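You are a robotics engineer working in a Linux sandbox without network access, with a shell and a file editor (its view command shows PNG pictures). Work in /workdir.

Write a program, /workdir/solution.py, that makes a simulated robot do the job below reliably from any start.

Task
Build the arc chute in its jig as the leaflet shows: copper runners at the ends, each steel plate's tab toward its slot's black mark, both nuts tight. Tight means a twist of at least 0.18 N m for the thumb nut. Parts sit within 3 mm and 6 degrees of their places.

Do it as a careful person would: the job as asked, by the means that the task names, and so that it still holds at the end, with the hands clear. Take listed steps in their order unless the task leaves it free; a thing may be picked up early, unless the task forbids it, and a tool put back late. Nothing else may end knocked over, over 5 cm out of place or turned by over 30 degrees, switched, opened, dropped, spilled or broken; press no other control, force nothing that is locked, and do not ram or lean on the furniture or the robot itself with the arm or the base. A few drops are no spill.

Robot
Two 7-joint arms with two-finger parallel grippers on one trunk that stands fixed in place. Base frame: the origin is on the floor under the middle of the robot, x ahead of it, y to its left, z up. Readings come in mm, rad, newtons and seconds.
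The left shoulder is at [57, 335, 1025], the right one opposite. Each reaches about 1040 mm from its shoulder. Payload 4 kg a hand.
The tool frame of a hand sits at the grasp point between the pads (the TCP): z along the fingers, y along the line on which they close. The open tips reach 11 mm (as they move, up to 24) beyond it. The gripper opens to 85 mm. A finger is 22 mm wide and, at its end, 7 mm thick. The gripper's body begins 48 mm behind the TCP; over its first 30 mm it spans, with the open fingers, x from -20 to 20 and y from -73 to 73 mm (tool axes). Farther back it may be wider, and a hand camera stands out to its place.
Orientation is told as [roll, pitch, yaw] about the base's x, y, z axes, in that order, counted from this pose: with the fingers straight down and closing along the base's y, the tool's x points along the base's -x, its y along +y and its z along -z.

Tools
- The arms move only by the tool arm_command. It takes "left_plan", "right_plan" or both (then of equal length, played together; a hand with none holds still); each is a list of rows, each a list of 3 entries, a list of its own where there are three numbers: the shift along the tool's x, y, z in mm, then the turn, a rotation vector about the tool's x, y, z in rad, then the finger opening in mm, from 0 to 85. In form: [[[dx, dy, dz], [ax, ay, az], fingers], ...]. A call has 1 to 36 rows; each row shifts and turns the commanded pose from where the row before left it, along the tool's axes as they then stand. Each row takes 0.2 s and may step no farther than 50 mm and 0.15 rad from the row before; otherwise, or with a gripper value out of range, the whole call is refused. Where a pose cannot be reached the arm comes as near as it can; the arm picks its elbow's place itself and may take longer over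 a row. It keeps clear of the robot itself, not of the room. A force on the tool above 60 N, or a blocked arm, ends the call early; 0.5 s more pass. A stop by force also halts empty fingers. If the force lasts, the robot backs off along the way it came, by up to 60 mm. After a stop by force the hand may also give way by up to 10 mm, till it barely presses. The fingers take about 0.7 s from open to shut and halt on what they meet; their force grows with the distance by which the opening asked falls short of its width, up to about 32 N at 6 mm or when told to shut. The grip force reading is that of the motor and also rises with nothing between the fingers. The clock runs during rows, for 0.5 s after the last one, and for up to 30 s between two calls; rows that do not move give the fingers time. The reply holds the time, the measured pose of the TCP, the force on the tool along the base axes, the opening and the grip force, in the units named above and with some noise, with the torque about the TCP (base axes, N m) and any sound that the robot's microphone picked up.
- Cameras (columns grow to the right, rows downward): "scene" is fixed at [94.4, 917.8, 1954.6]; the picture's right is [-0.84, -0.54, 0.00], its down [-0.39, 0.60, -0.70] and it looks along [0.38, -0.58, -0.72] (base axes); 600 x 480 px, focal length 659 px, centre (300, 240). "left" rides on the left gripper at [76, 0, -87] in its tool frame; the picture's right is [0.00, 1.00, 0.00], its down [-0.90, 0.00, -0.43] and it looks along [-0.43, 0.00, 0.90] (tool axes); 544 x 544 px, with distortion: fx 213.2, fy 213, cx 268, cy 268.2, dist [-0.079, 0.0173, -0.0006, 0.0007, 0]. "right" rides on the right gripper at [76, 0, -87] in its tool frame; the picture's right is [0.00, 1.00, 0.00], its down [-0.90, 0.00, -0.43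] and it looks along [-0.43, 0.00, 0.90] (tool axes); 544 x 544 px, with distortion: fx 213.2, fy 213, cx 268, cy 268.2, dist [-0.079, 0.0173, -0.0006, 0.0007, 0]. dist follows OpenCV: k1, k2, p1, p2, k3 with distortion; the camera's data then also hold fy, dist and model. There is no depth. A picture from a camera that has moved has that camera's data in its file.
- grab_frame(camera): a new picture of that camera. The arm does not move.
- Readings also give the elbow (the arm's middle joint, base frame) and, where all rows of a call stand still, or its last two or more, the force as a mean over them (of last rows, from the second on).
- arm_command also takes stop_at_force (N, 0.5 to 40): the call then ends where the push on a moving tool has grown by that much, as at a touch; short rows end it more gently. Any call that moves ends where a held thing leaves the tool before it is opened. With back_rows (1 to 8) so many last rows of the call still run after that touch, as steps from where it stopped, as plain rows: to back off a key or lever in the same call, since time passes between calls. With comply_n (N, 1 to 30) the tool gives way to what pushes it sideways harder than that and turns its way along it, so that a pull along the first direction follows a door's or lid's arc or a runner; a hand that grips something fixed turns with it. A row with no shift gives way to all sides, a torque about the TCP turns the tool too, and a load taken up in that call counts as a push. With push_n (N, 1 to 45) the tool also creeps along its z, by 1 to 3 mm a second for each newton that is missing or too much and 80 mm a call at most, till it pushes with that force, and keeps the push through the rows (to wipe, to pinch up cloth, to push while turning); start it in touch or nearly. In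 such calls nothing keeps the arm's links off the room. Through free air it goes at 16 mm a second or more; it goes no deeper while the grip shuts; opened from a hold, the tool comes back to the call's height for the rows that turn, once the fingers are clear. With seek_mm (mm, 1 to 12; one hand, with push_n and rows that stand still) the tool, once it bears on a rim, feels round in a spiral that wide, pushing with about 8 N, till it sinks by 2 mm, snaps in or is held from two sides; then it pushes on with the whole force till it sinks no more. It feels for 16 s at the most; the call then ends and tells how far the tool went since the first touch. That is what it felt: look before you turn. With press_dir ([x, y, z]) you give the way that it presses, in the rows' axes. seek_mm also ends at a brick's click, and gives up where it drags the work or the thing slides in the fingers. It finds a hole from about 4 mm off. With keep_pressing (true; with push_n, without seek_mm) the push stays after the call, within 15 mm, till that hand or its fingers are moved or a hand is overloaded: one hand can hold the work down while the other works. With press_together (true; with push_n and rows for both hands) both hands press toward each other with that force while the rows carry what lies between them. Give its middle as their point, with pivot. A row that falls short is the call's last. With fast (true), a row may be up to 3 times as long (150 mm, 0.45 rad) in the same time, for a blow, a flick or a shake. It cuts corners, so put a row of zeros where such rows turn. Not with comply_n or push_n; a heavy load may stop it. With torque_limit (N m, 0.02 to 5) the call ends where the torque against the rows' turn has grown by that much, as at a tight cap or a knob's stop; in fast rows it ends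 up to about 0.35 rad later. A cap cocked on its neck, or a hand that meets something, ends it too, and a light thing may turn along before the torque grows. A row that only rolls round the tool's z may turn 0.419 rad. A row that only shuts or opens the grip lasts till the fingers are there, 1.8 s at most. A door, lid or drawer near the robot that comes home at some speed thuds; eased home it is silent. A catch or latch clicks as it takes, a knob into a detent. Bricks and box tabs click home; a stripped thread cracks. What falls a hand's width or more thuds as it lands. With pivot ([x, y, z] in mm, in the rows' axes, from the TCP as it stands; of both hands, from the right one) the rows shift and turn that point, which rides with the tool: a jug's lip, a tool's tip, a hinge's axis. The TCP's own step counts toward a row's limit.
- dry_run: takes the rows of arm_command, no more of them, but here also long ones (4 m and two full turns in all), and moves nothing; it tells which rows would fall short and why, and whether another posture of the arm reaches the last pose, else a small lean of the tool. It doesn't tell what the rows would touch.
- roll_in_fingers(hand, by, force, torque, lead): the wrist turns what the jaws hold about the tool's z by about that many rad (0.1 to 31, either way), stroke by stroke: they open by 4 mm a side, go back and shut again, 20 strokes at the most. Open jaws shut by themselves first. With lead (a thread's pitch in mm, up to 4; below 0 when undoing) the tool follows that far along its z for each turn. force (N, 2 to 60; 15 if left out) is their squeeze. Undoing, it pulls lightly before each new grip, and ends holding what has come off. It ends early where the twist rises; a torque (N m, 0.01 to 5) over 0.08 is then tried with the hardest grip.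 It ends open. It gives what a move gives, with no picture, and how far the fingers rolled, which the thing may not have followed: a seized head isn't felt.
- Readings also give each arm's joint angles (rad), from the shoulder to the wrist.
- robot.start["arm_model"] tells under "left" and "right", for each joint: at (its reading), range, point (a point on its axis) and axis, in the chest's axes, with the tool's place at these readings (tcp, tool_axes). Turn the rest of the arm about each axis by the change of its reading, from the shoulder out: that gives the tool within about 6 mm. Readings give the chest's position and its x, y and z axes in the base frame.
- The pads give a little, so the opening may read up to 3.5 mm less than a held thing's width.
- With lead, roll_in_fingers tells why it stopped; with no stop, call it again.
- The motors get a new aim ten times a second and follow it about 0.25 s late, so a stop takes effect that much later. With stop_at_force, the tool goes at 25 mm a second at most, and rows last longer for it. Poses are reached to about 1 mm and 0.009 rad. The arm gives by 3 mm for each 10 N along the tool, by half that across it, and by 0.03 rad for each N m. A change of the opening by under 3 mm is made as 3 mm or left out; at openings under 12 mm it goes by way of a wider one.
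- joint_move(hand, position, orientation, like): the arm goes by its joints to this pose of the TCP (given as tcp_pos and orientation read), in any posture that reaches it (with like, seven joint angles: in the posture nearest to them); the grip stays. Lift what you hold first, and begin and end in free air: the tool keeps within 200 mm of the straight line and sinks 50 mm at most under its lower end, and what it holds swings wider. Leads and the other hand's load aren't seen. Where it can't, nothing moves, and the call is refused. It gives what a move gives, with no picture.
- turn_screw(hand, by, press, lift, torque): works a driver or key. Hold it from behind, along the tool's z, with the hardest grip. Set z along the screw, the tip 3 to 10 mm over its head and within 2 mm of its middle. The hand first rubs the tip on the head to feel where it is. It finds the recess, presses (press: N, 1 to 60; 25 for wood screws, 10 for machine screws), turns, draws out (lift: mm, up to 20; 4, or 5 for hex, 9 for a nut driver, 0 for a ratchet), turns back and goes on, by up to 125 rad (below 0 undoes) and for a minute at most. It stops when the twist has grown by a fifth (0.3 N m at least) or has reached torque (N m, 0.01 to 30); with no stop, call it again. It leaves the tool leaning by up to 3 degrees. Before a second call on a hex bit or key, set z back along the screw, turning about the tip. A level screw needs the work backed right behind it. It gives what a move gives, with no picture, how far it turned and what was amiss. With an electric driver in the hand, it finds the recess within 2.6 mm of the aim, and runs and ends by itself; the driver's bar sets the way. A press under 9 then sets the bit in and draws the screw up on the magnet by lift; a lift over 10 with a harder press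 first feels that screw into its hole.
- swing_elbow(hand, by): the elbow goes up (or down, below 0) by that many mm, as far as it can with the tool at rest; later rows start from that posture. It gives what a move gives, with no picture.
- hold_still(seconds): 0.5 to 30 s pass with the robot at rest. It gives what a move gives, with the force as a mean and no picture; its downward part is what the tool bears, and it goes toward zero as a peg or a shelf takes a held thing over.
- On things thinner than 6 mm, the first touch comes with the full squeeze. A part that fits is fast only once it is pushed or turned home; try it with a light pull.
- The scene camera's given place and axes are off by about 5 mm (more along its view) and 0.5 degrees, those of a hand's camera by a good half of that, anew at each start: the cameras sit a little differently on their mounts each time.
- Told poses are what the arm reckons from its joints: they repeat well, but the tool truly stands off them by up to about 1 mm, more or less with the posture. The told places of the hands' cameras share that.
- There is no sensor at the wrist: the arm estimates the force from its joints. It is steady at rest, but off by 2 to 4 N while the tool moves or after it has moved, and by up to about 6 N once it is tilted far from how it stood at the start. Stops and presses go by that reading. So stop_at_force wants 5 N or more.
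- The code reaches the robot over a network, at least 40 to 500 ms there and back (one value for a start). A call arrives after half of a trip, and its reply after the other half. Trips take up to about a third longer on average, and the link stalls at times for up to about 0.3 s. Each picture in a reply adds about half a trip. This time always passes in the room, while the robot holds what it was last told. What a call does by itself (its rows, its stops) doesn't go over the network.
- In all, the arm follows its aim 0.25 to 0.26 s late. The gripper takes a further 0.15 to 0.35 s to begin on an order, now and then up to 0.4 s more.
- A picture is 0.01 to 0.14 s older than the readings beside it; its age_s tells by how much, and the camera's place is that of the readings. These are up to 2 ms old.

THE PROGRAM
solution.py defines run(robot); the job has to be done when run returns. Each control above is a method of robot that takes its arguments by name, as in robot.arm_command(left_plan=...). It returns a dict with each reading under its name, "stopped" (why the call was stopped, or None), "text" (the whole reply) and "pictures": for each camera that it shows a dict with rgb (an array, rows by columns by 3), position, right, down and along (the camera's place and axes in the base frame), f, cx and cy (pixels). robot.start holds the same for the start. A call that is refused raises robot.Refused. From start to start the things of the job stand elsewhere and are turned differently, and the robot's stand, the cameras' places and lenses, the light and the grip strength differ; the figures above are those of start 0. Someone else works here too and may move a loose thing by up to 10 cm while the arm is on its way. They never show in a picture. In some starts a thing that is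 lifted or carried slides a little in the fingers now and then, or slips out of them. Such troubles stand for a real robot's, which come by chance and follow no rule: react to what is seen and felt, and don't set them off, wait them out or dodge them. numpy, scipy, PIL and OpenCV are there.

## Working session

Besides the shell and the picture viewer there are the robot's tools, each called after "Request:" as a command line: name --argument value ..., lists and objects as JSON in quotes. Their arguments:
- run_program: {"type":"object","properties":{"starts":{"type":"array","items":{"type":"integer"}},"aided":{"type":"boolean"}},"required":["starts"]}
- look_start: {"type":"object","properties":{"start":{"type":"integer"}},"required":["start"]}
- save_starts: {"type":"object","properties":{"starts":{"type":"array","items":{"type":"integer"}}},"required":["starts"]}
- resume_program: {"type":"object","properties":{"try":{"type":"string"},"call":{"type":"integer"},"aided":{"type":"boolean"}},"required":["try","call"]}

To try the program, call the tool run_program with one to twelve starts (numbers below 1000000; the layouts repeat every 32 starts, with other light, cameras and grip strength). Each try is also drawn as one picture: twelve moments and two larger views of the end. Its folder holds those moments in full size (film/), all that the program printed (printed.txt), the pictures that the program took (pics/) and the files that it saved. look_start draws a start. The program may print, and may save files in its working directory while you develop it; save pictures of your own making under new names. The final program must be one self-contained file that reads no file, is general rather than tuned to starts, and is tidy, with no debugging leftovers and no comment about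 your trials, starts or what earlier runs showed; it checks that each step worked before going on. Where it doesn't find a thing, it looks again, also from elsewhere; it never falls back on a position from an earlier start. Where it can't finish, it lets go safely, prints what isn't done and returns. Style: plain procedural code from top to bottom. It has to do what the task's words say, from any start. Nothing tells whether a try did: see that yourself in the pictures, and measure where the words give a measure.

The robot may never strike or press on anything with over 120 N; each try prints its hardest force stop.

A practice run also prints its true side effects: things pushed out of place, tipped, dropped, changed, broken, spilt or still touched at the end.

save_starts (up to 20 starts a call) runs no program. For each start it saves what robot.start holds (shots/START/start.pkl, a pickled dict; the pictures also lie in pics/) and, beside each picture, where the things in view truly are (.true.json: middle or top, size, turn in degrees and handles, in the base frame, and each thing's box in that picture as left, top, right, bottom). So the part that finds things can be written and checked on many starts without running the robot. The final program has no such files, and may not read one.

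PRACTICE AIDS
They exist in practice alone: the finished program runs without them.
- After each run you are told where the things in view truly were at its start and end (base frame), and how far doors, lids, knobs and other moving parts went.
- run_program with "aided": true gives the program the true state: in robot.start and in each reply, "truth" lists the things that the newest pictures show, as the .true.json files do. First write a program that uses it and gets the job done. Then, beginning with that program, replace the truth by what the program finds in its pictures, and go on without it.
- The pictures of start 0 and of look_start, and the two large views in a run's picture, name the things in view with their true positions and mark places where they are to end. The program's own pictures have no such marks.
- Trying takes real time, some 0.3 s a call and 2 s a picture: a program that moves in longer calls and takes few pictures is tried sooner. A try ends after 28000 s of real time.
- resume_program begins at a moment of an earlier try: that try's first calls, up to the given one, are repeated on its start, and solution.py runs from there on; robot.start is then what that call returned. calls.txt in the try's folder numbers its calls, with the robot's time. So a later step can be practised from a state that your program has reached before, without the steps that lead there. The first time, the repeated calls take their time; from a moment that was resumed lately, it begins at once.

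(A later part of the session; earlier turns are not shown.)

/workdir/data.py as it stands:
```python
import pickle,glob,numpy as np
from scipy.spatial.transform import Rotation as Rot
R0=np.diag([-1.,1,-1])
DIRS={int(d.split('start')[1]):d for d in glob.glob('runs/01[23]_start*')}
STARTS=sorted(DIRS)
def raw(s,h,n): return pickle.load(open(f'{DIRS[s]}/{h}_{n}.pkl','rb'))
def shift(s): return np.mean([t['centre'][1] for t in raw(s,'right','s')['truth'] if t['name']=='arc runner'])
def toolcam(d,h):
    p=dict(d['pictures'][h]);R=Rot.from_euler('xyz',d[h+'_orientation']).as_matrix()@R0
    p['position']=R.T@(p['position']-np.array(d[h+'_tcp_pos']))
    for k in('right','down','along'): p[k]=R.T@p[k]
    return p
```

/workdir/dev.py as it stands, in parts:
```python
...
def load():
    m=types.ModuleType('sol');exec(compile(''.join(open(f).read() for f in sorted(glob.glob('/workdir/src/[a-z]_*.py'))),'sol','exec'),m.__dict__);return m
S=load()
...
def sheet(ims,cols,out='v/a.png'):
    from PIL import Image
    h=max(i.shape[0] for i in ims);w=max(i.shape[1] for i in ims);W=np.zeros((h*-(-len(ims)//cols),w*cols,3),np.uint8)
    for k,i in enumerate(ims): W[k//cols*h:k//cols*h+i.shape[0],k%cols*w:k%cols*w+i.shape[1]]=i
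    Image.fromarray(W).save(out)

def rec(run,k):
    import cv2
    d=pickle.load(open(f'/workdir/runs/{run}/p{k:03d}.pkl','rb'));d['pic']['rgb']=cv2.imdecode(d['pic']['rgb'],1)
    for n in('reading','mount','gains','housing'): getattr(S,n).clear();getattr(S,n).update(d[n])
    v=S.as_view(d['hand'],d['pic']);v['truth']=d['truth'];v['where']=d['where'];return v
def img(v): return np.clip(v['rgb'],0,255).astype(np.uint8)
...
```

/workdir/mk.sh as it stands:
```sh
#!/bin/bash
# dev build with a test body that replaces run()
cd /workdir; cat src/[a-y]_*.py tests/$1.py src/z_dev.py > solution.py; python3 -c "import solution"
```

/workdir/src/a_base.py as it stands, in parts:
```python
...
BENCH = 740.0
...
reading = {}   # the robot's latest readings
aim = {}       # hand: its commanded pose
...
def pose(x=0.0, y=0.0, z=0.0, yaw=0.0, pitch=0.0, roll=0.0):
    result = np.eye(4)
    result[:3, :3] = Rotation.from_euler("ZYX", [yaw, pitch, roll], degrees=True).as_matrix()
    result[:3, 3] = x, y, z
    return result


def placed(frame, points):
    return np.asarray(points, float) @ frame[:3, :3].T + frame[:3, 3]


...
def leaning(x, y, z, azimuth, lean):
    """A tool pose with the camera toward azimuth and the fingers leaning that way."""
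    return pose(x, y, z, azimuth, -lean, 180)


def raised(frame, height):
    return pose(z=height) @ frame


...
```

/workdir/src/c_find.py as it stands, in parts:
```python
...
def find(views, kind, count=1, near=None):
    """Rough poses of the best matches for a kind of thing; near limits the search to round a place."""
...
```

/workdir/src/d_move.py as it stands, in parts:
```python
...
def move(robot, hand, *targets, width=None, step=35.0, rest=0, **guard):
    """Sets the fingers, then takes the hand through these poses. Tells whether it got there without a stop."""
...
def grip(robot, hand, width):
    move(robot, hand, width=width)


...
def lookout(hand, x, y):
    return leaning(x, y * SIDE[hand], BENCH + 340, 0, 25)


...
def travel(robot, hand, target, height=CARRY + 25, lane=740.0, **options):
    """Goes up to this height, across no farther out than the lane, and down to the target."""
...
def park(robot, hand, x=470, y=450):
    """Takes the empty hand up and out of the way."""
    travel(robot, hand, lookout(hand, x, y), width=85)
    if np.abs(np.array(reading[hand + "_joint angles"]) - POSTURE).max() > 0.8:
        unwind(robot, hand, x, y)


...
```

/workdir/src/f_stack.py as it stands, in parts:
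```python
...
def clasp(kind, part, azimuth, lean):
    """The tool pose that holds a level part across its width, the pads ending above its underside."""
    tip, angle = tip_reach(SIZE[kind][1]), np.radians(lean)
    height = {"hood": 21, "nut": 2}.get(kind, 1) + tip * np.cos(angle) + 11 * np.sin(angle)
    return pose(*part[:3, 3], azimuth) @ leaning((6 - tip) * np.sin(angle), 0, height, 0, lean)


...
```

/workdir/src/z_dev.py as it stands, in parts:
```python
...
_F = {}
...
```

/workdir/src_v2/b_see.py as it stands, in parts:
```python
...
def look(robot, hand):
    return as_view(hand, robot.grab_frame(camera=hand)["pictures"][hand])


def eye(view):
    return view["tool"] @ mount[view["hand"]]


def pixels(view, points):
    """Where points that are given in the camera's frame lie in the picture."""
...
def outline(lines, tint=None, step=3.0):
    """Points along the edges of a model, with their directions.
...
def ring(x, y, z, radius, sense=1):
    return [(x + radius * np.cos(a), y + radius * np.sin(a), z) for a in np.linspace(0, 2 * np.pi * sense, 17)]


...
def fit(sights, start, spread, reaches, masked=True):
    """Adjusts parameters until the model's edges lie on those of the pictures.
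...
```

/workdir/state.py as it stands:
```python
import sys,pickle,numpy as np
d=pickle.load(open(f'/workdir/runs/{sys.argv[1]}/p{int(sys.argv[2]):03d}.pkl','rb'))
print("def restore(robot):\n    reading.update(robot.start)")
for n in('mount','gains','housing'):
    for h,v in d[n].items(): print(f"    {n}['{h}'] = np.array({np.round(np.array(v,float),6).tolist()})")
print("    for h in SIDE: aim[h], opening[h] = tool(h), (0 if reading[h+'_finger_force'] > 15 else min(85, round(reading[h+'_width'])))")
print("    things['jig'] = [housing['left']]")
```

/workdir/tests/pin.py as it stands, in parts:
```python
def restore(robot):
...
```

```bash
cd /workdir; python3 - <<'E'
import re,glob
for d in sorted(glob.glob('runs/0[12]*_start*')):
    try: L=open(d+'/log.txt').read().split('\n')
    except: continue
    for i,l in enumerate(L):
        if l.startswith('# LOST') and not any('SABOTAGE' in x for x in L[i-4:i]):
            prev=[x for x in L[:i] if re.match(r'\d+ t\d',x)]
            if 'pick_up' in prev[-1] and 'hand_over' not in prev[-1]: continue
            g=[x for x in prev if re.search(r'>grip ',x)][-1]
            t=lambda x:int(x.split()[1][1:])
            print(d[5:],t(prev[-1])-t(g),'s after',g.split()[3].split('>')[-2],'in','>'.join(prev[-1].split()[3].split('>')[-3:]),l[7:50],re.findall(r'row \d+',prev[-1])[:1])
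E
```

```text
016_start0 1 s after take_plate in fit_plates>take_plate>reach_for <753.7 324.2 855.0 | -0.3 -29.9 179.8> ['row 4']
017_start1 5 s after take_plate in insert_plate>travel>reach_for <710.5 5.5 962.8 | -0.0 -30.1 179.7> ['row 16']
017_start1 4 s after take in thread>travel>reach_for filter ['row 7']
017_start17 2 s after turn_plate in insert_plate>travel>reach_for <589.6 59.1 963.1 | -97.0 30.2 -179.9> ['row 8']
017_start17 10 s after turn_plate in insert_plate>travel>reach_for <706.1 -87.3 961.9 | -179.9 30.8 -179.8> ['row 4']
017_start20 5 s after take_plate in turn_plate>travel>reach_for <675.0 208.4 963.6 | -69.2 -30.0 179.9> ['row 15']
017_start29 4 s after take_plate in insert_plate>travel>reach_for <734.2 -123.7 963.1 | 0.1 -29.9 179.7> ['row 9']
017_start29 2 s after take_plate in fit_plates>take_plate>reach_for <754.4 -322.2 855.1 | 0.1 -30.1 179.9> ['row 4']
017_start30 4 s after take_plate in turn_plate>travel>reach_for <688.4 257.2 963.2 | -35.8 -29.8 -179.7> ['row 10']
017_start30 1 s after take_plate in fit_plates>take_plate>reach_for <755.3 323.4 856.0 | -0.2 -30.2 -179.9> ['row 4']
018_start8 50 s after take_plate in reach_for  []
020_start10 2 s after take_plate in take_plate>reach_for 1 <753.8 264.1 855.2 | -0.0 -30.1 -179.8> ['row 4']
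020_start10 2 s after take_plate in take_plate>reach_for 1 <753.8 286.5 856.3 | -0.2 -30.1 -179.9> ['row 4']
020_start10 4 s after take_plate in carry_plate>travel>reach_for 1 <645.1 -23.4 881.6 | -0.3 -29.8 179.8> ['row 11']
021_start1 8 s after take_plate in insert_plate>reach_for 1 <659.0 -3.6 881.7 | 0.1 -29.6 179.9> ['row 4']
025_start12 0 s after recover_plate in fit_plate>recover_plate>grip <693.2 202.1 767.1 | -9.8 -5.0 178.6> []
025_start12 0 s after recover_plate in fit_plate>recover_plate>grip <684.9 178.6 782.8 | -93.3 3.6 -178.7> []
025_start12 0 s after recover_plate in fit_plate>recover_plate>grip <679.6 179.5 779.9 | -93.2 3.9 -178.8> []
025_start12 0 s after recover_plate in fit_plate>recover_plate>grip <684.0 178.4 781.3 | -93.4 4.1 -178.5> []
025_start12 0 s after recover_plate in fit_plate>recover_plate>grip <684.6 178.6 781.8 | -93.9 3.6 -179.3> []
025_start12 0 s after recover_plate in fit_plate>recover_plate>grip <684.3 178.7 780.8 | -94.0 3.7 -179.6> []
025_start12 0 s after recover_plate in fit_plate>recover_plate>grip <682.6 181.1 767.0 | -93.7 3.8 178.6> []
025_start12 0 s after recover_plate in fit_plate>recover_plate>grip <669.1 180.1 767.4 | -5.4 -4.7 179.5> ['row 1']
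025_start12 0 s after recover_plate in fit_plate>recover_plate>grip <670.8 156.4 766.4 | 2.1 2.5 179.9> []
025_start8 1 s after lay_flat in recover_plate>lay_flat>reach_for <585.4 133.0 856.9 | 8.0 -0.1 -160.2> []
025_start8 2 s after lay_flat in recover_plate>lay_flat>reach_for <579.0 126.7 845.8 | -0.2 0.0 -160.1> []
025_start8 0 s after recover_plate in fit_plate>recover_plate>grip <591.4 295.2 766.1 | 16.3 2.9 -178.1> []
025_start8 0 s after recover_plate in fit_plate>recover_plate>grip <588.0 295.9 766.2 | 14.2 -4.6 -179.9> []
025_start8 0 s after recover_plate in fit_plate>recover_plate>grip <587.2 305.2 766.3 | 15.3 -4.7 -179.6> []
025_start8 0 s after recover_plate in fit_plate>recover_plate>grip <589.4 305.3 766.1 | 17.5 2.9 -179.1> []
025_start8 0 s after recover_plate in fit_plate>recover_plate>grip <589.4 310.3 766.3 | 17.2 2.9 179.6> []
025_start8 2 s after lay_flat in recover_plate>lay_flat>reach_for <574.1 134.3 829.1 | 16.8 0.3 -179.8> []
025_start8 2 s after lay_flat in recover_plate>lay_flat>reach_for <572.4 -260.9 859.8 | 7.9 0.1 -160.2> []
025_start8 2 s after lay_flat in recover_plate>lay_flat>reach_for <614.7 -275.3 872.5 | 0.2 0.0 -160.3> []
025_start8 0 s after recover_plate in fit_plate>recover_plate>grip <608.5 -275.8 766.2 | 2.0 3.6 177.6> ['row 1']
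025_start8 0 s after recover_plate in fit_plate>recover_plate>grip <609.6 -292.9 766.0 | 9.5 -4.4 177.6> []
025_start8 2 s after lay_flat in recover_plate>lay_flat>reach_for <631.5 -261.9 843.3 | 12.0 0.0 -160.1> []
025_start8 0 s after recover_plate in fit_plate>recover_plate>grip <615.2 -286.5 766.0 | 14.7 3.4 -178.6> []
026_start32 2 s after take_plate in fit_plate>take_plate>reach_for <754.0 -235.4 854.9 | -0.5 -29.9 -179.8> ['row 4']
026_start32 5 s after take_plate in carry_plate>travel>reach_for <657.1 -0.6 882.4 | -0.5 -30.3 179.9> ['row 14']
026_start45 3 s after take_plate in carry_plate>travel>reach_for <645.9 -80.8 881.5 | 0.1 -30.2 179.5> ['row 9']
026_start47 2 s after turn_plate in carry_plate>travel>reach_for <582.0 182.6 882.0 | -93.5 29.7 -179.9> ['row 4']
026_start49 1 s after take_plate in fit_plate>take_plate>reach_for <753.7 180.0 855.0 | 0.4 -29.9 180.0> ['row 4']
026_start49 10 s after turn_plate in fit_plates>fit_plate>insert_plate <707.9 -125.7 856.1 | 180.0 30.9 179.9> ['row 10']
026_start52 5 s after take_plate in carry_plate>travel>reach_for <643.9 -18.8 882.9 | 0.3 -29.8 -179.9> ['row 13']
026_start52 3 s after take_plate in carry_plate>travel>reach_for <651.6 -301.2 883.4 | 0.0 -30.3 180.0> ['row 5']
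026_start53 4 s after grasp in thread>travel>reach_for nut <611.5 305.9 910.3 | -1.1 -34.9 179.9> ['row 10']
026_start54 3 s after take_plate in carry_plate>travel>reach_for <638.6 177.7 881.5 | -15.8 -29.6 -179.8> ['row 8']
026_start54 1 s after turn_plate in carry_plate>travel>reach_for <610.5 115.9 882.2 | -93.5 30.0 -179.9> ['row 4']
026_start54 2 s after take_plate in fit_plate>take_plate>reach_for <754.3 -330.3 855.2 | -0.0 -30.0 -179.9> ['row 4']
026_start55 2 s after take_plate in fit_plate>take_plate>reach_for <753.9 331.3 855.9 | 0.3 -29.9 -179.9> ['row 4']
026_start55 2 s after take_plate in fit_plate>take_plate>reach_for <754.0 -186.1 855.8 | -0.1 -30.0 179.8> ['row 4']
```

```bash
cd /workdir; python3 - <<'E'
import re
L=open('runs/026_start53/log.txt').read().split('\n')
i0=[i for i,l in enumerate(L) if l.startswith('359 ')][0]
for l in L[i0-6:]:
    if l.startswith(('# find hood','# find fil','# find gri','# find lea')) or 'survey' in l or 'park' in l: continue
    print(re.sub(r' F \[.*?Tz \S+','',l.replace('start_nut>',''))[:150])
E
```

```text
355 t834 l take>grasp>reach_for <553.0 427.6 813.1 | 10.0 -35.0 179.8> w 49.1  
356 t837 l take>grasp <553.0 428.2 767.9 | 9.7 -34.9 -179.6> w 49.1  
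357 t839 l take>grasp>grip <552.9 428.2 767.7 | 9.8 -34.9 -179.6> w 26.4  
358 PIC p042 left take>grasp
# refine [-0.26 0.07 0.28] 1.00
# gripped <-0.3 0.1 0.0 | 0.3 0.0 0.0>
359 t841 l take>grasp>reach_for <552.5 428.6 798.0 | 9.8 -34.9 -179.7> w 26.4  
# odd {'heard': 'thud'}
360 t843 l thread>travel>reach_for <611.5 305.9 910.3 | -1.1 -34.9 179.9> w 0.0 thud STOP stopped in row 10 (left hand): the held thing left the tool;
# LOST nut <611.5 305.9 910.3 | -1.1 -34.9 179.9>
361 t845 l grip <611.3 305.9 910.1 | -1.1 -35.0 179.7> w 85.2  
# find nut <632.5 450.0 740.0 | 0.0 0.0 0.0> 1.00
# find nut <785.0 -420.0 740.0 | 0.0 0.0 0.0> 1.00
# plan nut <632.5 450.0 740.0 | 0.0 0.0 0.0> 4.29 [left <0.0 0.0 0.0 | 10.0 0.0 0.0> 0 35 49.00 True]
370 t868 l take>grasp>travel>reach_for <621.7 448.1 882.1 | 10.0 -35.1 -179.9> w 85.2  
371 PIC p045 left take>grasp
# refine [-0.46 3.52 2.39] 1.00
372 t871 l take>grasp>reach_for <622.6 450.8 812.7 | 12.2 -34.9 180.0> w 49.1  
373 t874 l take>grasp <622.4 451.2 767.6 | 12.7 -34.9 180.0> w 49.1  
374 t875 l take>grasp>grip <622.1 451.2 767.1 | 12.7 -34.9 180.0> w 26.8  
375 PIC p046 left take>grasp
# refine [-0.14 -0.13 -1.72] 0.81
# gripped <-0.1 -0.1 0.0 | -1.7 0.0 0.0>
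376 t878 l take>grasp>reach_for <622.1 451.2 797.3 | 12.7 -34.9 180.0> w 26.8  
377 t882 l thread>travel>reach_for <715.7 86.2 908.4 | -20.5 -35.2 -179.7> w 26.8  
378 PIC p047 left thread
# measure [0.00 0.00 -1.50 0.00 0.00 0.00] 12.58 [0.16 0.06 -1.91 -0.00 -0.00 -0.00] 0.59 <725.6 82.8 879.4 | -20.6 -0.3 0.2>
379 t884 l thread>reach_for <716.1 86.3 901.2 | -20.3 -34.8 179.9> w 26.8  
380 t888 l thread <716.4 86.2 883.8 | -20.3 -34.8 179.9> w 26.8  
# entered nut 0 <726.1 82.7 854.8 | -20.6 0.1 -0.1>
381 t889 l grip <716.5 86.1 884.0 | -20.3 -34.8 179.9> w 39.6  
382 t891 l reach_for <716.6 86.4 934.1 | -20.3 -34.8 179.9> w 39.6  
383 PIC p048 left start_nut
# refine [-0.26 0.06 -5.29] 0.81
# find nut <785.0 -420.0 740.0 | 0.0 0.0 0.0> 1.00
# plan nut <785.0 -420.0 740.0 | 0.0 0.0 0.0> 5.75 [right <0.0 0.0 0.0 | -10.0 0.0 0.0> 0 35 49.00 True]
389 t911 r take>grasp>travel>reach_for <775.1 -419.4 882.2 | -10.2 -34.9 179.9> w 85.2  
390 PIC p051 right take>grasp
# refine [2.90 1.73 0.05] 1.00
391 t914 r take>grasp>reach_for <777.6 -417.3 812.2 | -10.1 -34.9 179.9> w 49.1  
392 t917 r take>grasp <778.6 -416.0 767.9 | -9.9 -35.2 -179.8> w 49.1  
393 t919 r take>grasp>grip <778.3 -416.1 767.7 | -9.9 -35.2 -179.8> w 26.8  
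394 PIC p052 right take>grasp
# refine [0.21 0.53 -0.21] 1.00
# gripped <0.2 0.5 0.0 | -0.2 0.0 0.0>
395 t921 r take>grasp>reach_for <778.4 -416.6 797.6 | -9.9 -35.2 -179.8> w 26.8  
396 t926 r thread>travel>reach_for <715.7 -86.7 908.5 | 20.6 -35.1 -179.9> w 26.8  
397 PIC p053 right thread
# measure [0.00 0.00 -1.50 0.00 0.00 0.00] 12.56 [0.25 0.63 -1.14 0.00 -0.00 0.00] 0.97 <725.1 -83.1 879.6 | 20.5 0.1 -0.0>
398 t928 r thread>reach_for <715.7 -87.7 900.8 | 20.6 -35.1 -179.9> w 26.8  
399 t931 r thread <715.3 -87.5 885.7 | 20.6 -35.1 -179.9> w 26.8  STOP stopped in row 12 (right hand): the force on the tool changed by as much as was
# entered nut 0 <724.7 -83.9 856.8 | 20.5 0.1 -0.0>
400 t932 r grip <715.3 -87.5 885.7 | 20.6 -35.1 -179.9> w 39.6  
401 t934 r reach_for <715.0 -88.5 935.2 | 20.6 -35.1 -179.9> w 39.6  
402 PIC p054 right start_nut
# refine [-0.18 -0.18 0.10] 1.00
407 t952 l tighten>travel>reach_for <722.1 79.5 919.8 | 39.3 -20.0 -179.8> w 38.4  
408 t954 l tighten <721.4 79.2 887.7 | 39.3 -20.0 -179.8> w 38.4  
409 t956 l tighten>grip <721.1 79.0 889.9 | 39.3 -20.1 -179.9> w 14.0  
# UNFINISHED a nut is missing from its stud
# odd {'heard': 'thud'}
410 t957 l withdraw>put_down>travel>reach_for <720.1 79.8 971.1 | 39.3 -20.1 -179.9> w 0.0 thud STOP stopped in row 5 (left hand): the held thing left
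```

```bash
cd /workdir; python3 - <<'E'
import sys; sys.path.insert(0,'/workdir')
from dev import *
import cv2
def crop(v,cx,cy,r=70,sc=3):
    im=img(v)[cy-r:cy+r,cx-r:cx+r]; return cv2.resize(im,None,fx=sc,fy=sc,interpolation=cv2.INTER_CUBIC)
ims=[]
for k,(cx,cy) in ((41,(268,235)),(45,(268,235)),(46,(268,320)),(47,(268,320)),(48,(268,270)),(54,(268,270))):
    ims.append(crop(rec('026_start53',k),cx,cy,60))
sheet(ims,3)
E
```

```text
(no output)
```

View /workdir/v/a.png

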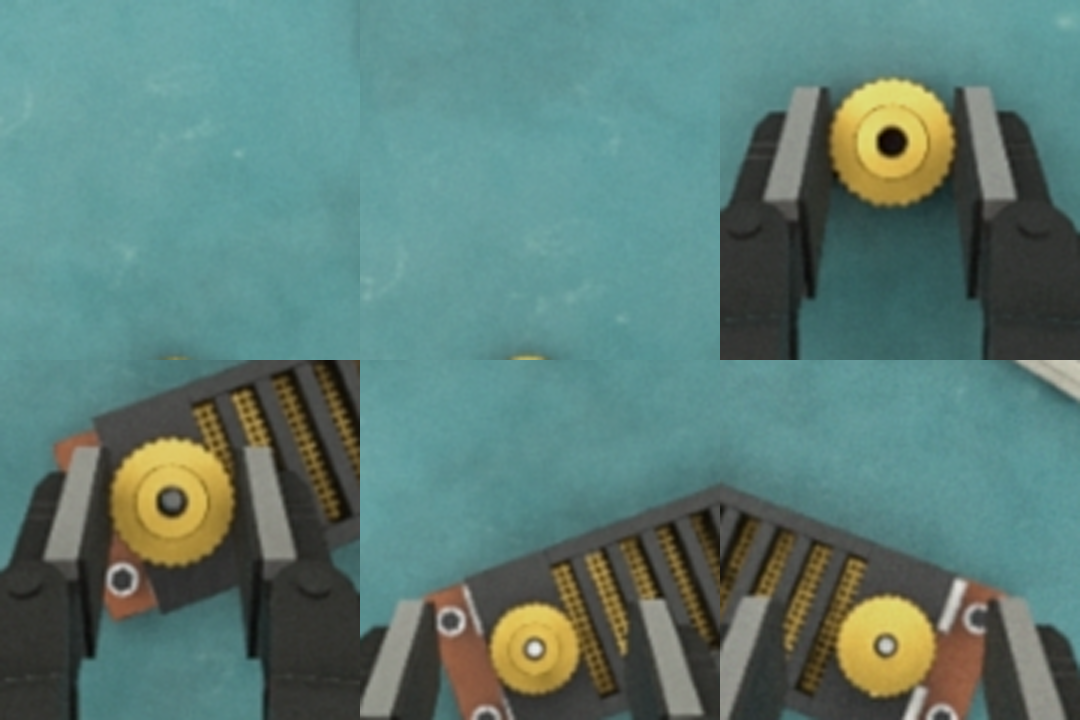

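```bash
cd /workdir; grep -n "start_nut" runs/026_start33/log.txt | head -12 | cut -c1-150; grep "find nut" runs/026_start33/log.txt | tail -4; grep -m1 "stack" runs/026_start33/log.txt | cut -c1-100;  grep "# find" runs/026_start33/log.txt | head -12
```

```text
456:352 t774 l start_nut>take>survey>park>travel>reach_for <508.7 269.4 1079.1 | 0.2 -25.4 179.9> w 85.0 F [3.3, -0.5, 2.1] Tz -0.24  
457:353 t775 l start_nut>take>survey>park>travel>reach_for <510.2 269.9 1080.2 | 0.3 -24.9 179.8> w 85.0 F [3.1, -1.9, 3.0] Tz -0.21  
458:354 t778 r start_nut>take>survey>park>travel>reach_for <509.8 -269.6 1079.5 | 0.3 -25.3 -179.9> w 84.7 F [-1.4, 0.6, 0.3] Tz 0.1  
459:355 PIC p039 left start_nut>take>survey
460:356 PIC p040 right start_nut>take>survey
465:357 t786 r start_nut>take>grasp>park>travel>reach_for <469.1 -449.9 1079.8 | -0.0 -24.9 179.9> w 84.7 F [-1.4, 0.0, -2.2] Tz 0.15  
466:358 t789 l start_nut>take>grasp>travel>reach_for <584.5 441.9 882.8 | 9.9 -34.9 -179.8> w 85.0 F [4.2, 1.4, 2.3] Tz -0.43  
467:359 PIC p041 left start_nut>take>grasp
469:360 t792 l start_nut>take>grasp>reach_for <586.3 441.9 812.1 | 9.9 -34.9 -179.9> w 49.3 F [3.4, -0.1, 1.8] Tz -0.25  
470:361 t794 l start_nut>take>grasp <587.5 442.2 767.8 | 9.8 -34.9 -179.8> w 49.3 F [3.9, -0.3, 1.0] Tz -0.17  
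471:362 t796 l start_nut>take>grasp>grip <587.0 442.3 767.5 | 9.8 -34.8 -179.8> w 26.9 F [3.6, -0.1, 0.8] Tz -0.18  
472:363 PIC p042 left start_nut>take>grasp
# find nut <595.0 442.5 740.0 | 0.0 0.0 0.0> 1.00
# find nut <517.5 -322.5 740.0 | 0.0 0.0 0.0> 1.00
# find nut <595.0 442.5 740.0 | 0.0 0.0 0.0> 1.00
# find nut <517.5 -322.5 740.0 | 0.0 0.0 0.0> 1.00
278 t612 l stack>take>survey>park>travel>reach_for <511.0 268.8 1080.7 | 0.1 -24.9 180.0> w 85.0 F [
# find hood <605.0 262.5 740.0 | 66.0 0.0 0.0> 0.79
# find filter <625.0 -272.5 740.0 | -90.0 0.0 0.0> 1.00
# find grille <565.0 15.0 740.0 | -72.0 0.0 0.0> 0.92
# find nut <517.5 -325.0 740.0 | 0.0 0.0 0.0> 1.00
# find nut <595.0 445.0 740.0 | 0.0 0.0 0.0> 1.00
# find jig <725.0 45.0 740.0 | 0.0 0.0 0.0> 0.88
# find rack <750.0 330.0 740.0 | 0.0 0.0 0.0> 0.76
# find rack <747.5 -235.0 740.0 | 0.0 0.0 0.0> 0.73
# find leaflet <927.5 -72.5 740.0 | -9.0 0.0 0.0> 0.73
# find hood <602.5 260.0 740.0 | 66.0 0.0 0.0> 0.79
# find filter <622.5 -270.0 740.0 | -90.0 0.0 0.0> 0.98
# find grille <562.5 17.5 740.0 | -72.0 0.0 0.0> 0.85
```

```bash
cd /workdir; python3 state.py 026_start33 39 > tests/nutdata.py
cat >> tests/nutdata.py <<'E'
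def nut_truth(robot, hand, near):
    r = robot.grab_frame(camera=hand)
    ns = [t for t in r["truth"] if "nut" in t["name"]]
    return min(ns, key=lambda t: norm(np.array(t["centre"][:2]) - near[:2])) if ns else None
def run(robot):
    restore(robot); hand = "left"; rng = np.random.default_rng(3); near = np.array([595., 442, 748])
    for k in range(16):
        travel(robot, hand, lookout(hand, 510, 380), width=85)
        t = nut_truth(robot, hand, near); near = np.array(t["centre"])
        if near[2] < 700 or near[1] < 50: print("gone", t); return
        for az, lean, up in ((0, 35, 115), (-60, 50, 70)):
            travel(robot, hand, raised(clasp("nut", pose(*near[:2], BENCH), az, lean), up), width=85, rest=1)
            t = nut_truth(robot, hand, near)
        print(k, t["centre"], t["yaw"], t["tilt"], t["foot_top_z"], t["size"] if k == 0 else "")
        near = np.array(t["centre"])
        hold = clasp("nut", pose(*near[:2], BENCH), 0, 35)
        travel(robot, hand, raised(hold, 40), width=50)
        move(robot, hand, hold, step=5, stop_at_force=10); grip(robot, hand, 0)
        h = rng.choice([30, 30, 130]); w = reading[hand + "_width"]
        move(robot, hand, raised(aim[hand], 30), step=10)
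        if k == 0:
            travel(robot, hand, leaning(610, 100, 850, -20, 35))
            travel(robot, "right", leaning(600, 20, 850, 90, 75), width=85, rest=1); look(robot, "right")
            travel(robot, "right", leaning(600, 40, 800, 90, 80), 800, width=85, rest=1); look(robot, "right")
            park(robot, "right")
        a = rng.uniform(0, 6.28); d = 35 * np.array([np.cos(a), np.sin(a), 0]); mid = np.array([600, 400, hold[2, 3] + h])
        travel(robot, hand, leaning(*mid - 2 * d, 0, 35), mid[2])
        _F["drop"], _F["lo"], _F["hi"] = 40, 4, 40
        move(robot, hand, leaning(*mid + 2 * d, 0, 35))
        grip(robot, hand, 85); print("   w", w, "h", h)
        near = mid
E
./mk.sh nutdata
```

```text
(no output)
```

Request:
resume_program --try "026_start33" --call 356 --aided true

```text
start 33: the program ran to its end; ended at 781 s after 2 calls; force stops 0; side effects: none; picture: runs/029_start33/film.png
truly, at the start (base frame, mm): arc runner middle [750.0, 395.0, 784.0], turned -90.0 degrees; splitter plate middle [750.0, 373.0, 784.0], turned -90.0 degrees; splitter plate middle [750.0, 351.0, 784.0], turned -90.0 degrees; splitter plate middle [750.0, 331.0, 784.0], turned -90.0 degrees; splitter plate middle [750.0, 309.0, 784.0], turned -90.0 degrees; splitter plate middle [750.0, 287.0, 784.0], turned -90.0 degrees; splitter plate middle [750.0, 265.0, 784.0], turned -90.0 degrees; splitter plate middle [750.0, -163.0, 784.0], turned -90.0 degrees; splitter plate middle [750.0, -185.0, 784.0], turned -90.0 degrees; splitter plate middle [750.0, -207.0, 784.0], turned -90.0 degrees; splitter plate middle [750.0, -231.0, 784.0], turned -90.0 degrees; splitter plate middle [750.0, -251.0, 784.0], turned -90.0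 degrees; splitter plate middle [750.0, -275.0, 784.0], turned -90.0 degrees; arc runner middle [750.0, -295.0, 784.0], turned -90.0 degrees; chute hood middle [603.0, 260.0, 759.0], turned 65.0 degrees; flame filter middle [624.0, -269.0, 744.0], turned -90.0 degrees
truly, at the end (base frame, mm): chute hood middle [725.0, 49.0, 812.0], turned -90.0 degrees; flame filter middle [726.0, 50.0, 836.0], turned -90.0 degrees; vent grille middle [725.0, 49.0, 846.0], turned 90.0 degrees; thumb nut middle [596.0, 443.0, 748.0], turned 8.0 degrees; thumb nut middle [520.0, -323.0, 748.0], turned 80.0 degrees
                                      ~^^^^^^^^^^
TypeError: 'NoneType' object is not subscriptable
```

```bash
cd /workdir; python3 - <<'E'
import pickle,glob
for p in sorted(glob.glob('runs/029_start33/p*.pkl')):
    d=pickle.load(open(p,'rb'))
    print(p,[ (t['name'],t.get('centre')) for t in (d['truth'] or [])])
E
cat runs/029_start33/log.txt | cut -c1-200
```

```text
runs/029_start33/p000.pkl [('arc runner', [725.0, 114.0, 791.0]), ('splitter plate', [726.0, 5.0, 791.0]), ('splitter plate', [725.0, 25.0, 791.0]), ('splitter plate', [725.0, 44.0, 791.0]), ('splitter plate', [725.0, 65.0, 791.0]), ('splitter plate', [725.0, 84.0, 791.0]), ('splitter plate', [726.0, 104.0, 791.0]), ('splitter plate', [725.0, -5.0, 791.0]), ('splitter plate', [725.0, 14.0, 791.0]), ('splitter plate', [725.0, 34.0, 791.0]), ('splitter plate', [725.0, 55.0, 791.0]), ('splitter plate', [725.0, 75.0, 791.0]), ('splitter plate', [725.0, 94.0, 791.0]), ('arc runner', [725.0, -16.0, 791.0]), ('chute hood', [725.0, 49.0, 812.0]), ('flame filter', [726.0, 50.0, 836.0])]
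1 t781 l travel>reach_for <509.8 379.9 1080.2 | -0.0 -24.7 -179.7> w 85.0 F [4.0, -1.8, 1.8] Tz -0.19  
2 PIC p000 left nut_truth
# Traceback (most recent call last):
  File "solution.py", line 1411, in run
    try: _run(_Rec(robot))
         ~~~~^^^^^^^^^^^^^
  File "solution.py", line 1340, in run
    t = nut_truth(robot, hand, near); near = np.array(t["centre"])
                                                      ~^^^^^^^^^^
TypeError: 'NoneType' object is not subscriptable
```

```bash
cd /workdir; python3 - <<'E'
s=open('tests/nutdata.py').read()
s=s.replace('''        t = nut_truth(robot, hand, near); near = np.array(t["centre"])
        if near[2] < 700 or near[1] < 50: print("gone", t); return
''','''        got = [f for f in find([look(robot, hand)], "nut", 2) if f[1, 3] > 100]
        if not got: print("gone"); return
        near = got[0][:3, 3]
''').replace('''            t = nut_truth(robot, hand, near)
''','''            t = nut_truth(robot, hand, near) if az == 0 else (look(robot, hand), t)[1]
        t = t or dict(centre=near, yaw=None, tilt=None, foot_top_z=None, size=None)
''')
open('tests/nutdata.py','w').write(s)
E
./mk.sh nutdata
```

```text
(no output)
```

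Request:
resume_program --try "026_start33" --call 356 --aided true

```text
start 33: the program ran to its end; ended at 884 s after 47 calls; force stops 0; side effects: none; picture: runs/030_start33/film.png
truly, at the start (base frame, mm): arc runner middle [750.0, 395.0, 784.0], turned -90.0 degrees; splitter plate middle [750.0, 373.0, 784.0], turned -90.0 degrees; splitter plate middle [750.0, 351.0, 784.0], turned -90.0 degrees; splitter plate middle [750.0, 331.0, 784.0], turned -90.0 degrees; splitter plate middle [750.0, 309.0, 784.0], turned -90.0 degrees; splitter plate middle [750.0, 287.0, 784.0], turned -90.0 degrees; splitter plate middle [750.0, 265.0, 784.0], turned -90.0 degrees; splitter plate middle [750.0, -163.0, 784.0], turned -90.0 degrees; splitter plate middle [750.0, -185.0, 784.0], turned -90.0 degrees; splitter plate middle [750.0, -207.0, 784.0], turned -90.0 degrees; splitter plate middle [750.0, -231.0, 784.0], turned -90.0 degrees; splitter plate middle [750.0, -251.0, 784.0], turned -90.0 degrees; splitter plate middle [750.0, -275.0, 784.0], turned -90.0 degrees; arc runner middle [750.0, -295.0, 784.0], turned -90.0 degrees; chute hood middle [603.0, 260.0, 759.0], turned 65.0 degrees; flame filter middle [624.0, -269.0, 744.0], turned -90.0 degrees
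truly, at the end (base frame, mm): chute hood middle [725.0, 49.0, 812.0], turned -90.0 degrees; flame filter middle [726.0, 50.0, 836.0], turned -90.0 degrees; vent grille middle [725.0, 49.0, 846.0], turned 90.0 degrees; thumb nut middle [605.0, 411.0, 748.0], turned -42.0 degrees; thumb nut middle [520.0, -323.0, 748.0], turned 80.0 degrees; chute housing middle [725.0, 49.0, 807.0], turned -90.0 degrees
0 [596.0, 443.0, 748.0] 8.0 0 [740.0, 756.0] [27.0, 27.0, 16.0]
   w 26.9 h 130
1 [605.0, 364.0, 748.0] -35.0 180 [740.0, 756.0] 
   w 26.9 h 30
2 [604.0, 412.0, 748.0] -39.0 180 [740.0, 756.0] 
~~~~~~~~^^
  File "solution.py", line 449, in check_hold
    raise Lost(hand)
<run_path>.Lost: left
```

```bash
cd /workdir; tail -22 runs/030_start33/log.txt | head -9 | cut -c1-200; grep PIC runs/030_start33/log.txt | tr '\n' ';'; python3 - <<'E'
import sys; sys.path.insert(0,'/workdir')
from dev import *
import cv2
def crop(v,P,r=45,sc=5):
    c=S.pixels(v,S.placed(np.linalg.inv(S.eye(v)),P)).astype(int); cx,cy=np.clip(c,r,544-r)
    im=img(v)[cy-r:cy+r,cx-r:cx+r]; return cv2.resize(im,None,fx=sc,fy=sc,interpolation=cv2.INTER_CUBIC)
ims=[]
for k,P in ((2,(596,443,748)),(3,(618,97,830)),(4,(618,97,830)),(6,(605,364,748)),(7,(605,364,748)),(1,(596,443,748))):
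    ims.append(crop(rec('030_start33',k),np.array(P,float),40,4))
sheet(ims,3)
E
```

```text
43 t876 l travel>reach_for <594.4 411.8 808.2 | 0.1 -35.1 179.9> w 50.0 F [1.8, -0.4, 1.6] Tz -0.34  
44 t878 l  <594.3 411.7 766.4 | 0.1 -35.0 179.9> w 50.0 F [1.3, -0.7, 0.6] Tz -0.28  
45 t880 l grip <593.9 411.7 766.9 | 0.1 -35.0 179.9> w 26.2 F [1.4, 0.8, 2.1] Tz -0.46  
46 t881 l  <593.8 411.8 797.1 | 0.1 -35.0 180.0> w 0.0 F [3.0, -0.6, 1.1] Tz -0.48  STOP stopped in row 4 (left hand): the held thing left the tool; the commanded pose is now the 
47 t884 l travel>reach_for <542.0 361.6 897.6 | 0.1 -35.0 179.9> w 0.0 F [3.3, -1.4, 3.7] Tz -0.27  
# Traceback (most recent call last):
  File "solution.py", line 1413, in run
    try: _run(_Rec(robot))
         ~~~~^^^^^^^^^^^^^
2 PIC p000 left ;4 PIC p001 left nut_truth;6 PIC p002 left ;14 PIC p003 right ;16 PIC p004 right ;24 PIC p005 left ;26 PIC p006 left nut_truth;28 PIC p007 left ;37 PIC p008 left ;40 PIC p009 left nut_truth;42 PIC p010 left ;
```

View /workdir/v/a.png

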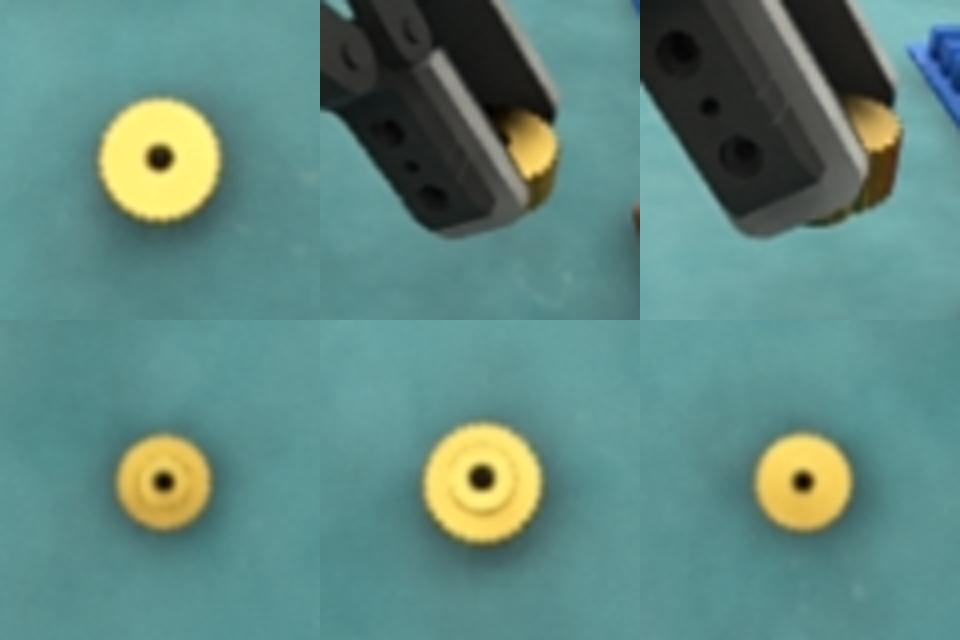

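```bash
cd /workdir; python3 - <<'E'
import sys; sys.path.insert(0,'/workdir')
from dev import *
from numpy.linalg import inv
for ks,c in (((6,7),(605,364)),((9,10),(604,412)),((1,2),(596,443))):
    vs=[rec('030_start33',k) for k in ks]
    rim=S.outline([S.ring(0,0,0,13.3)],S.YELLOW,1.5); hole=S.outline([S.ring(0,0,0,2.8,-1)],S.YELLOW,1)
    f=lambda p:[(v,inv(S.eye(v))@S.pose(p[0],p[1],z),e) for v in vs for z,e in ((p[2],rim),(p[3],hole))]
    print(S.fit(f,[*c,753,756],[9,9,9,9],(6,4,2,1.5)))
import glob,re
for d in sorted(glob.glob('runs/026_start*')):
    L=[l for l in open(d+'/log.txt').read().split('\n') if re.match(r'\d+ t\d',l)]
    o=[]
    for i,l in enumerate(L):
        if 'tighten>reach_for' in l and 'tighten>grip' in L[i-1]:
            o.append([re.search(r'Tz (\S+)',x).group(1) for x in L[i-7:i]])
    print(d[-2:],o)
E
python3 rep.py 026 s | grep strokes | sed 's/.*| strokes//; s/| grips.*//'
```

```text
(array([605.42, 363.52, 749.84, 755.32]), np.float64(1.0))
(array([604.53, 412.02, 750.19, 755.31]), np.float64(1.0))
(array([596.58, 443.45, 755.01, 755.56]), np.float64(1.0))
32 []
33 [['-0.09', '-0.2', '-0.31', '-0.13', '-0.03', '-0.02', '-0.19'], ['-0.12', '0.07', '-0.25', '0.04', '-0.21', '0.12', '0.0']]
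45 [['-0.25', '-0.2', '0.01', '-0.25', '-0.32', '0.33', '-0.03'], ['0.21', '0.24', '0.0', '0.32', '0.38', '-0.01', '0.12']]
46 [['0.26', '0.29', '0.15', '0.22', '0.15', '0.51', '0.11'], ['-0.21', '-0.2', '-0.36', '-0.2', '-0.19', '0.12', '-0.09']]
47 []
49 [['0.05', '0.08', '0.22', '-0.02', '0.08', '0.28', '0.13'], ['-0.1', '-0.08', '-0.06', '-0.11', '-0.09', '0.14', '-0.03']]
52 []
53 []
54 [['0.14', '0.16', '0.13', '0.0', '0.05', '0.13', '0.15'], ['-0.04', '-0.21', '0.04', '-0.1', '-0.1', '0.41', '-0.13']]
55 [['0.05', '0.04', '-0.15', '0.04', '0.0', '-0.09', '-0.21'], ['0.3', '0.31', '-0.02', '0.06', '0.11', '0.05', '-0.09']]
57 [['-0.13', '-0.1', '-0.31', '-0.14', '-0.12', '-0.25', '-0.16'], ['-0.16', '-0.16', '-0.03', '-0.06', '-0.1', '0.13', '0.09']]
63 [['-0.21', '-0.14', '-0.05', '-0.13', '-0.11', '0.14', '-0.01'], ['-0.13', '-0.14', '-0.18', '-0.27', '-0.26', '0.21', '0.05']]
  
 ...................7110111..............10...310 
 .648.3..6....1.2.....4.030..................220 
 ....................200...79...........8..100 
  
 8....10......9.4.7.51.111.................6411 
  
  
 52..77.....4..3...5..4716000...8.895.....9.8.37.185000 
 4.34...1..5....2...8..23.100...............1...303 
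 ..................2.00025855433 
 6868.9.37105.8393.7..76.98022.............9....5222 
```

```bash
cd /workdir; grep -n "PIC.*search_plate\|# located\|# found" runs/026_start32/log.txt | sed -n 17,26p | cut -c1-130; python3 - <<'E'
import sys; sys.path.insert(0,'/workdir')
from dev import *
import cv2
def crop(v,P,r=45,sc=5):
    c=S.pixels(v,S.placed(np.linalg.inv(S.eye(v)),P)).astype(int); cx,cy=np.clip(c,r,544-r)
    im=img(v)[cy-r:cy+r,cx-r:cx+r]; return cv2.resize(im,None,fx=sc,fy=sc,interpolation=cv2.INTER_CUBIC)
sheet([crop(rec('026_start32',k),np.array((700,5,799.)),85,2) for k in range(48,54)],3)
E
```

```text
355:273 PIC p037 right fit_plates>fit_plate>recover_plate>search_plate
357:275 PIC p038 right fit_plates>fit_plate>recover_plate>search_plate
359:277 PIC p039 right fit_plates>fit_plate>recover_plate>search_plate
361:279 PIC p040 right fit_plates>fit_plate>recover_plate>search_plate
363:281 PIC p041 right fit_plates>fit_plate>recover_plate>search_plate
365:283 PIC p042 right fit_plates>fit_plate>recover_plate>search_plate
366:# located [1.82 1.82 0.71 0.63 1.82]
367:# found <584.8 -150.5 741.0 | -46.8 0.0 -90.0> 1.82
460:353 PIC p048 left fit_plates>fit_plate>recover_plate>search_plate
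462:355 PIC p049 left fit_plates>fit_plate>recover_plate>search_plate
```

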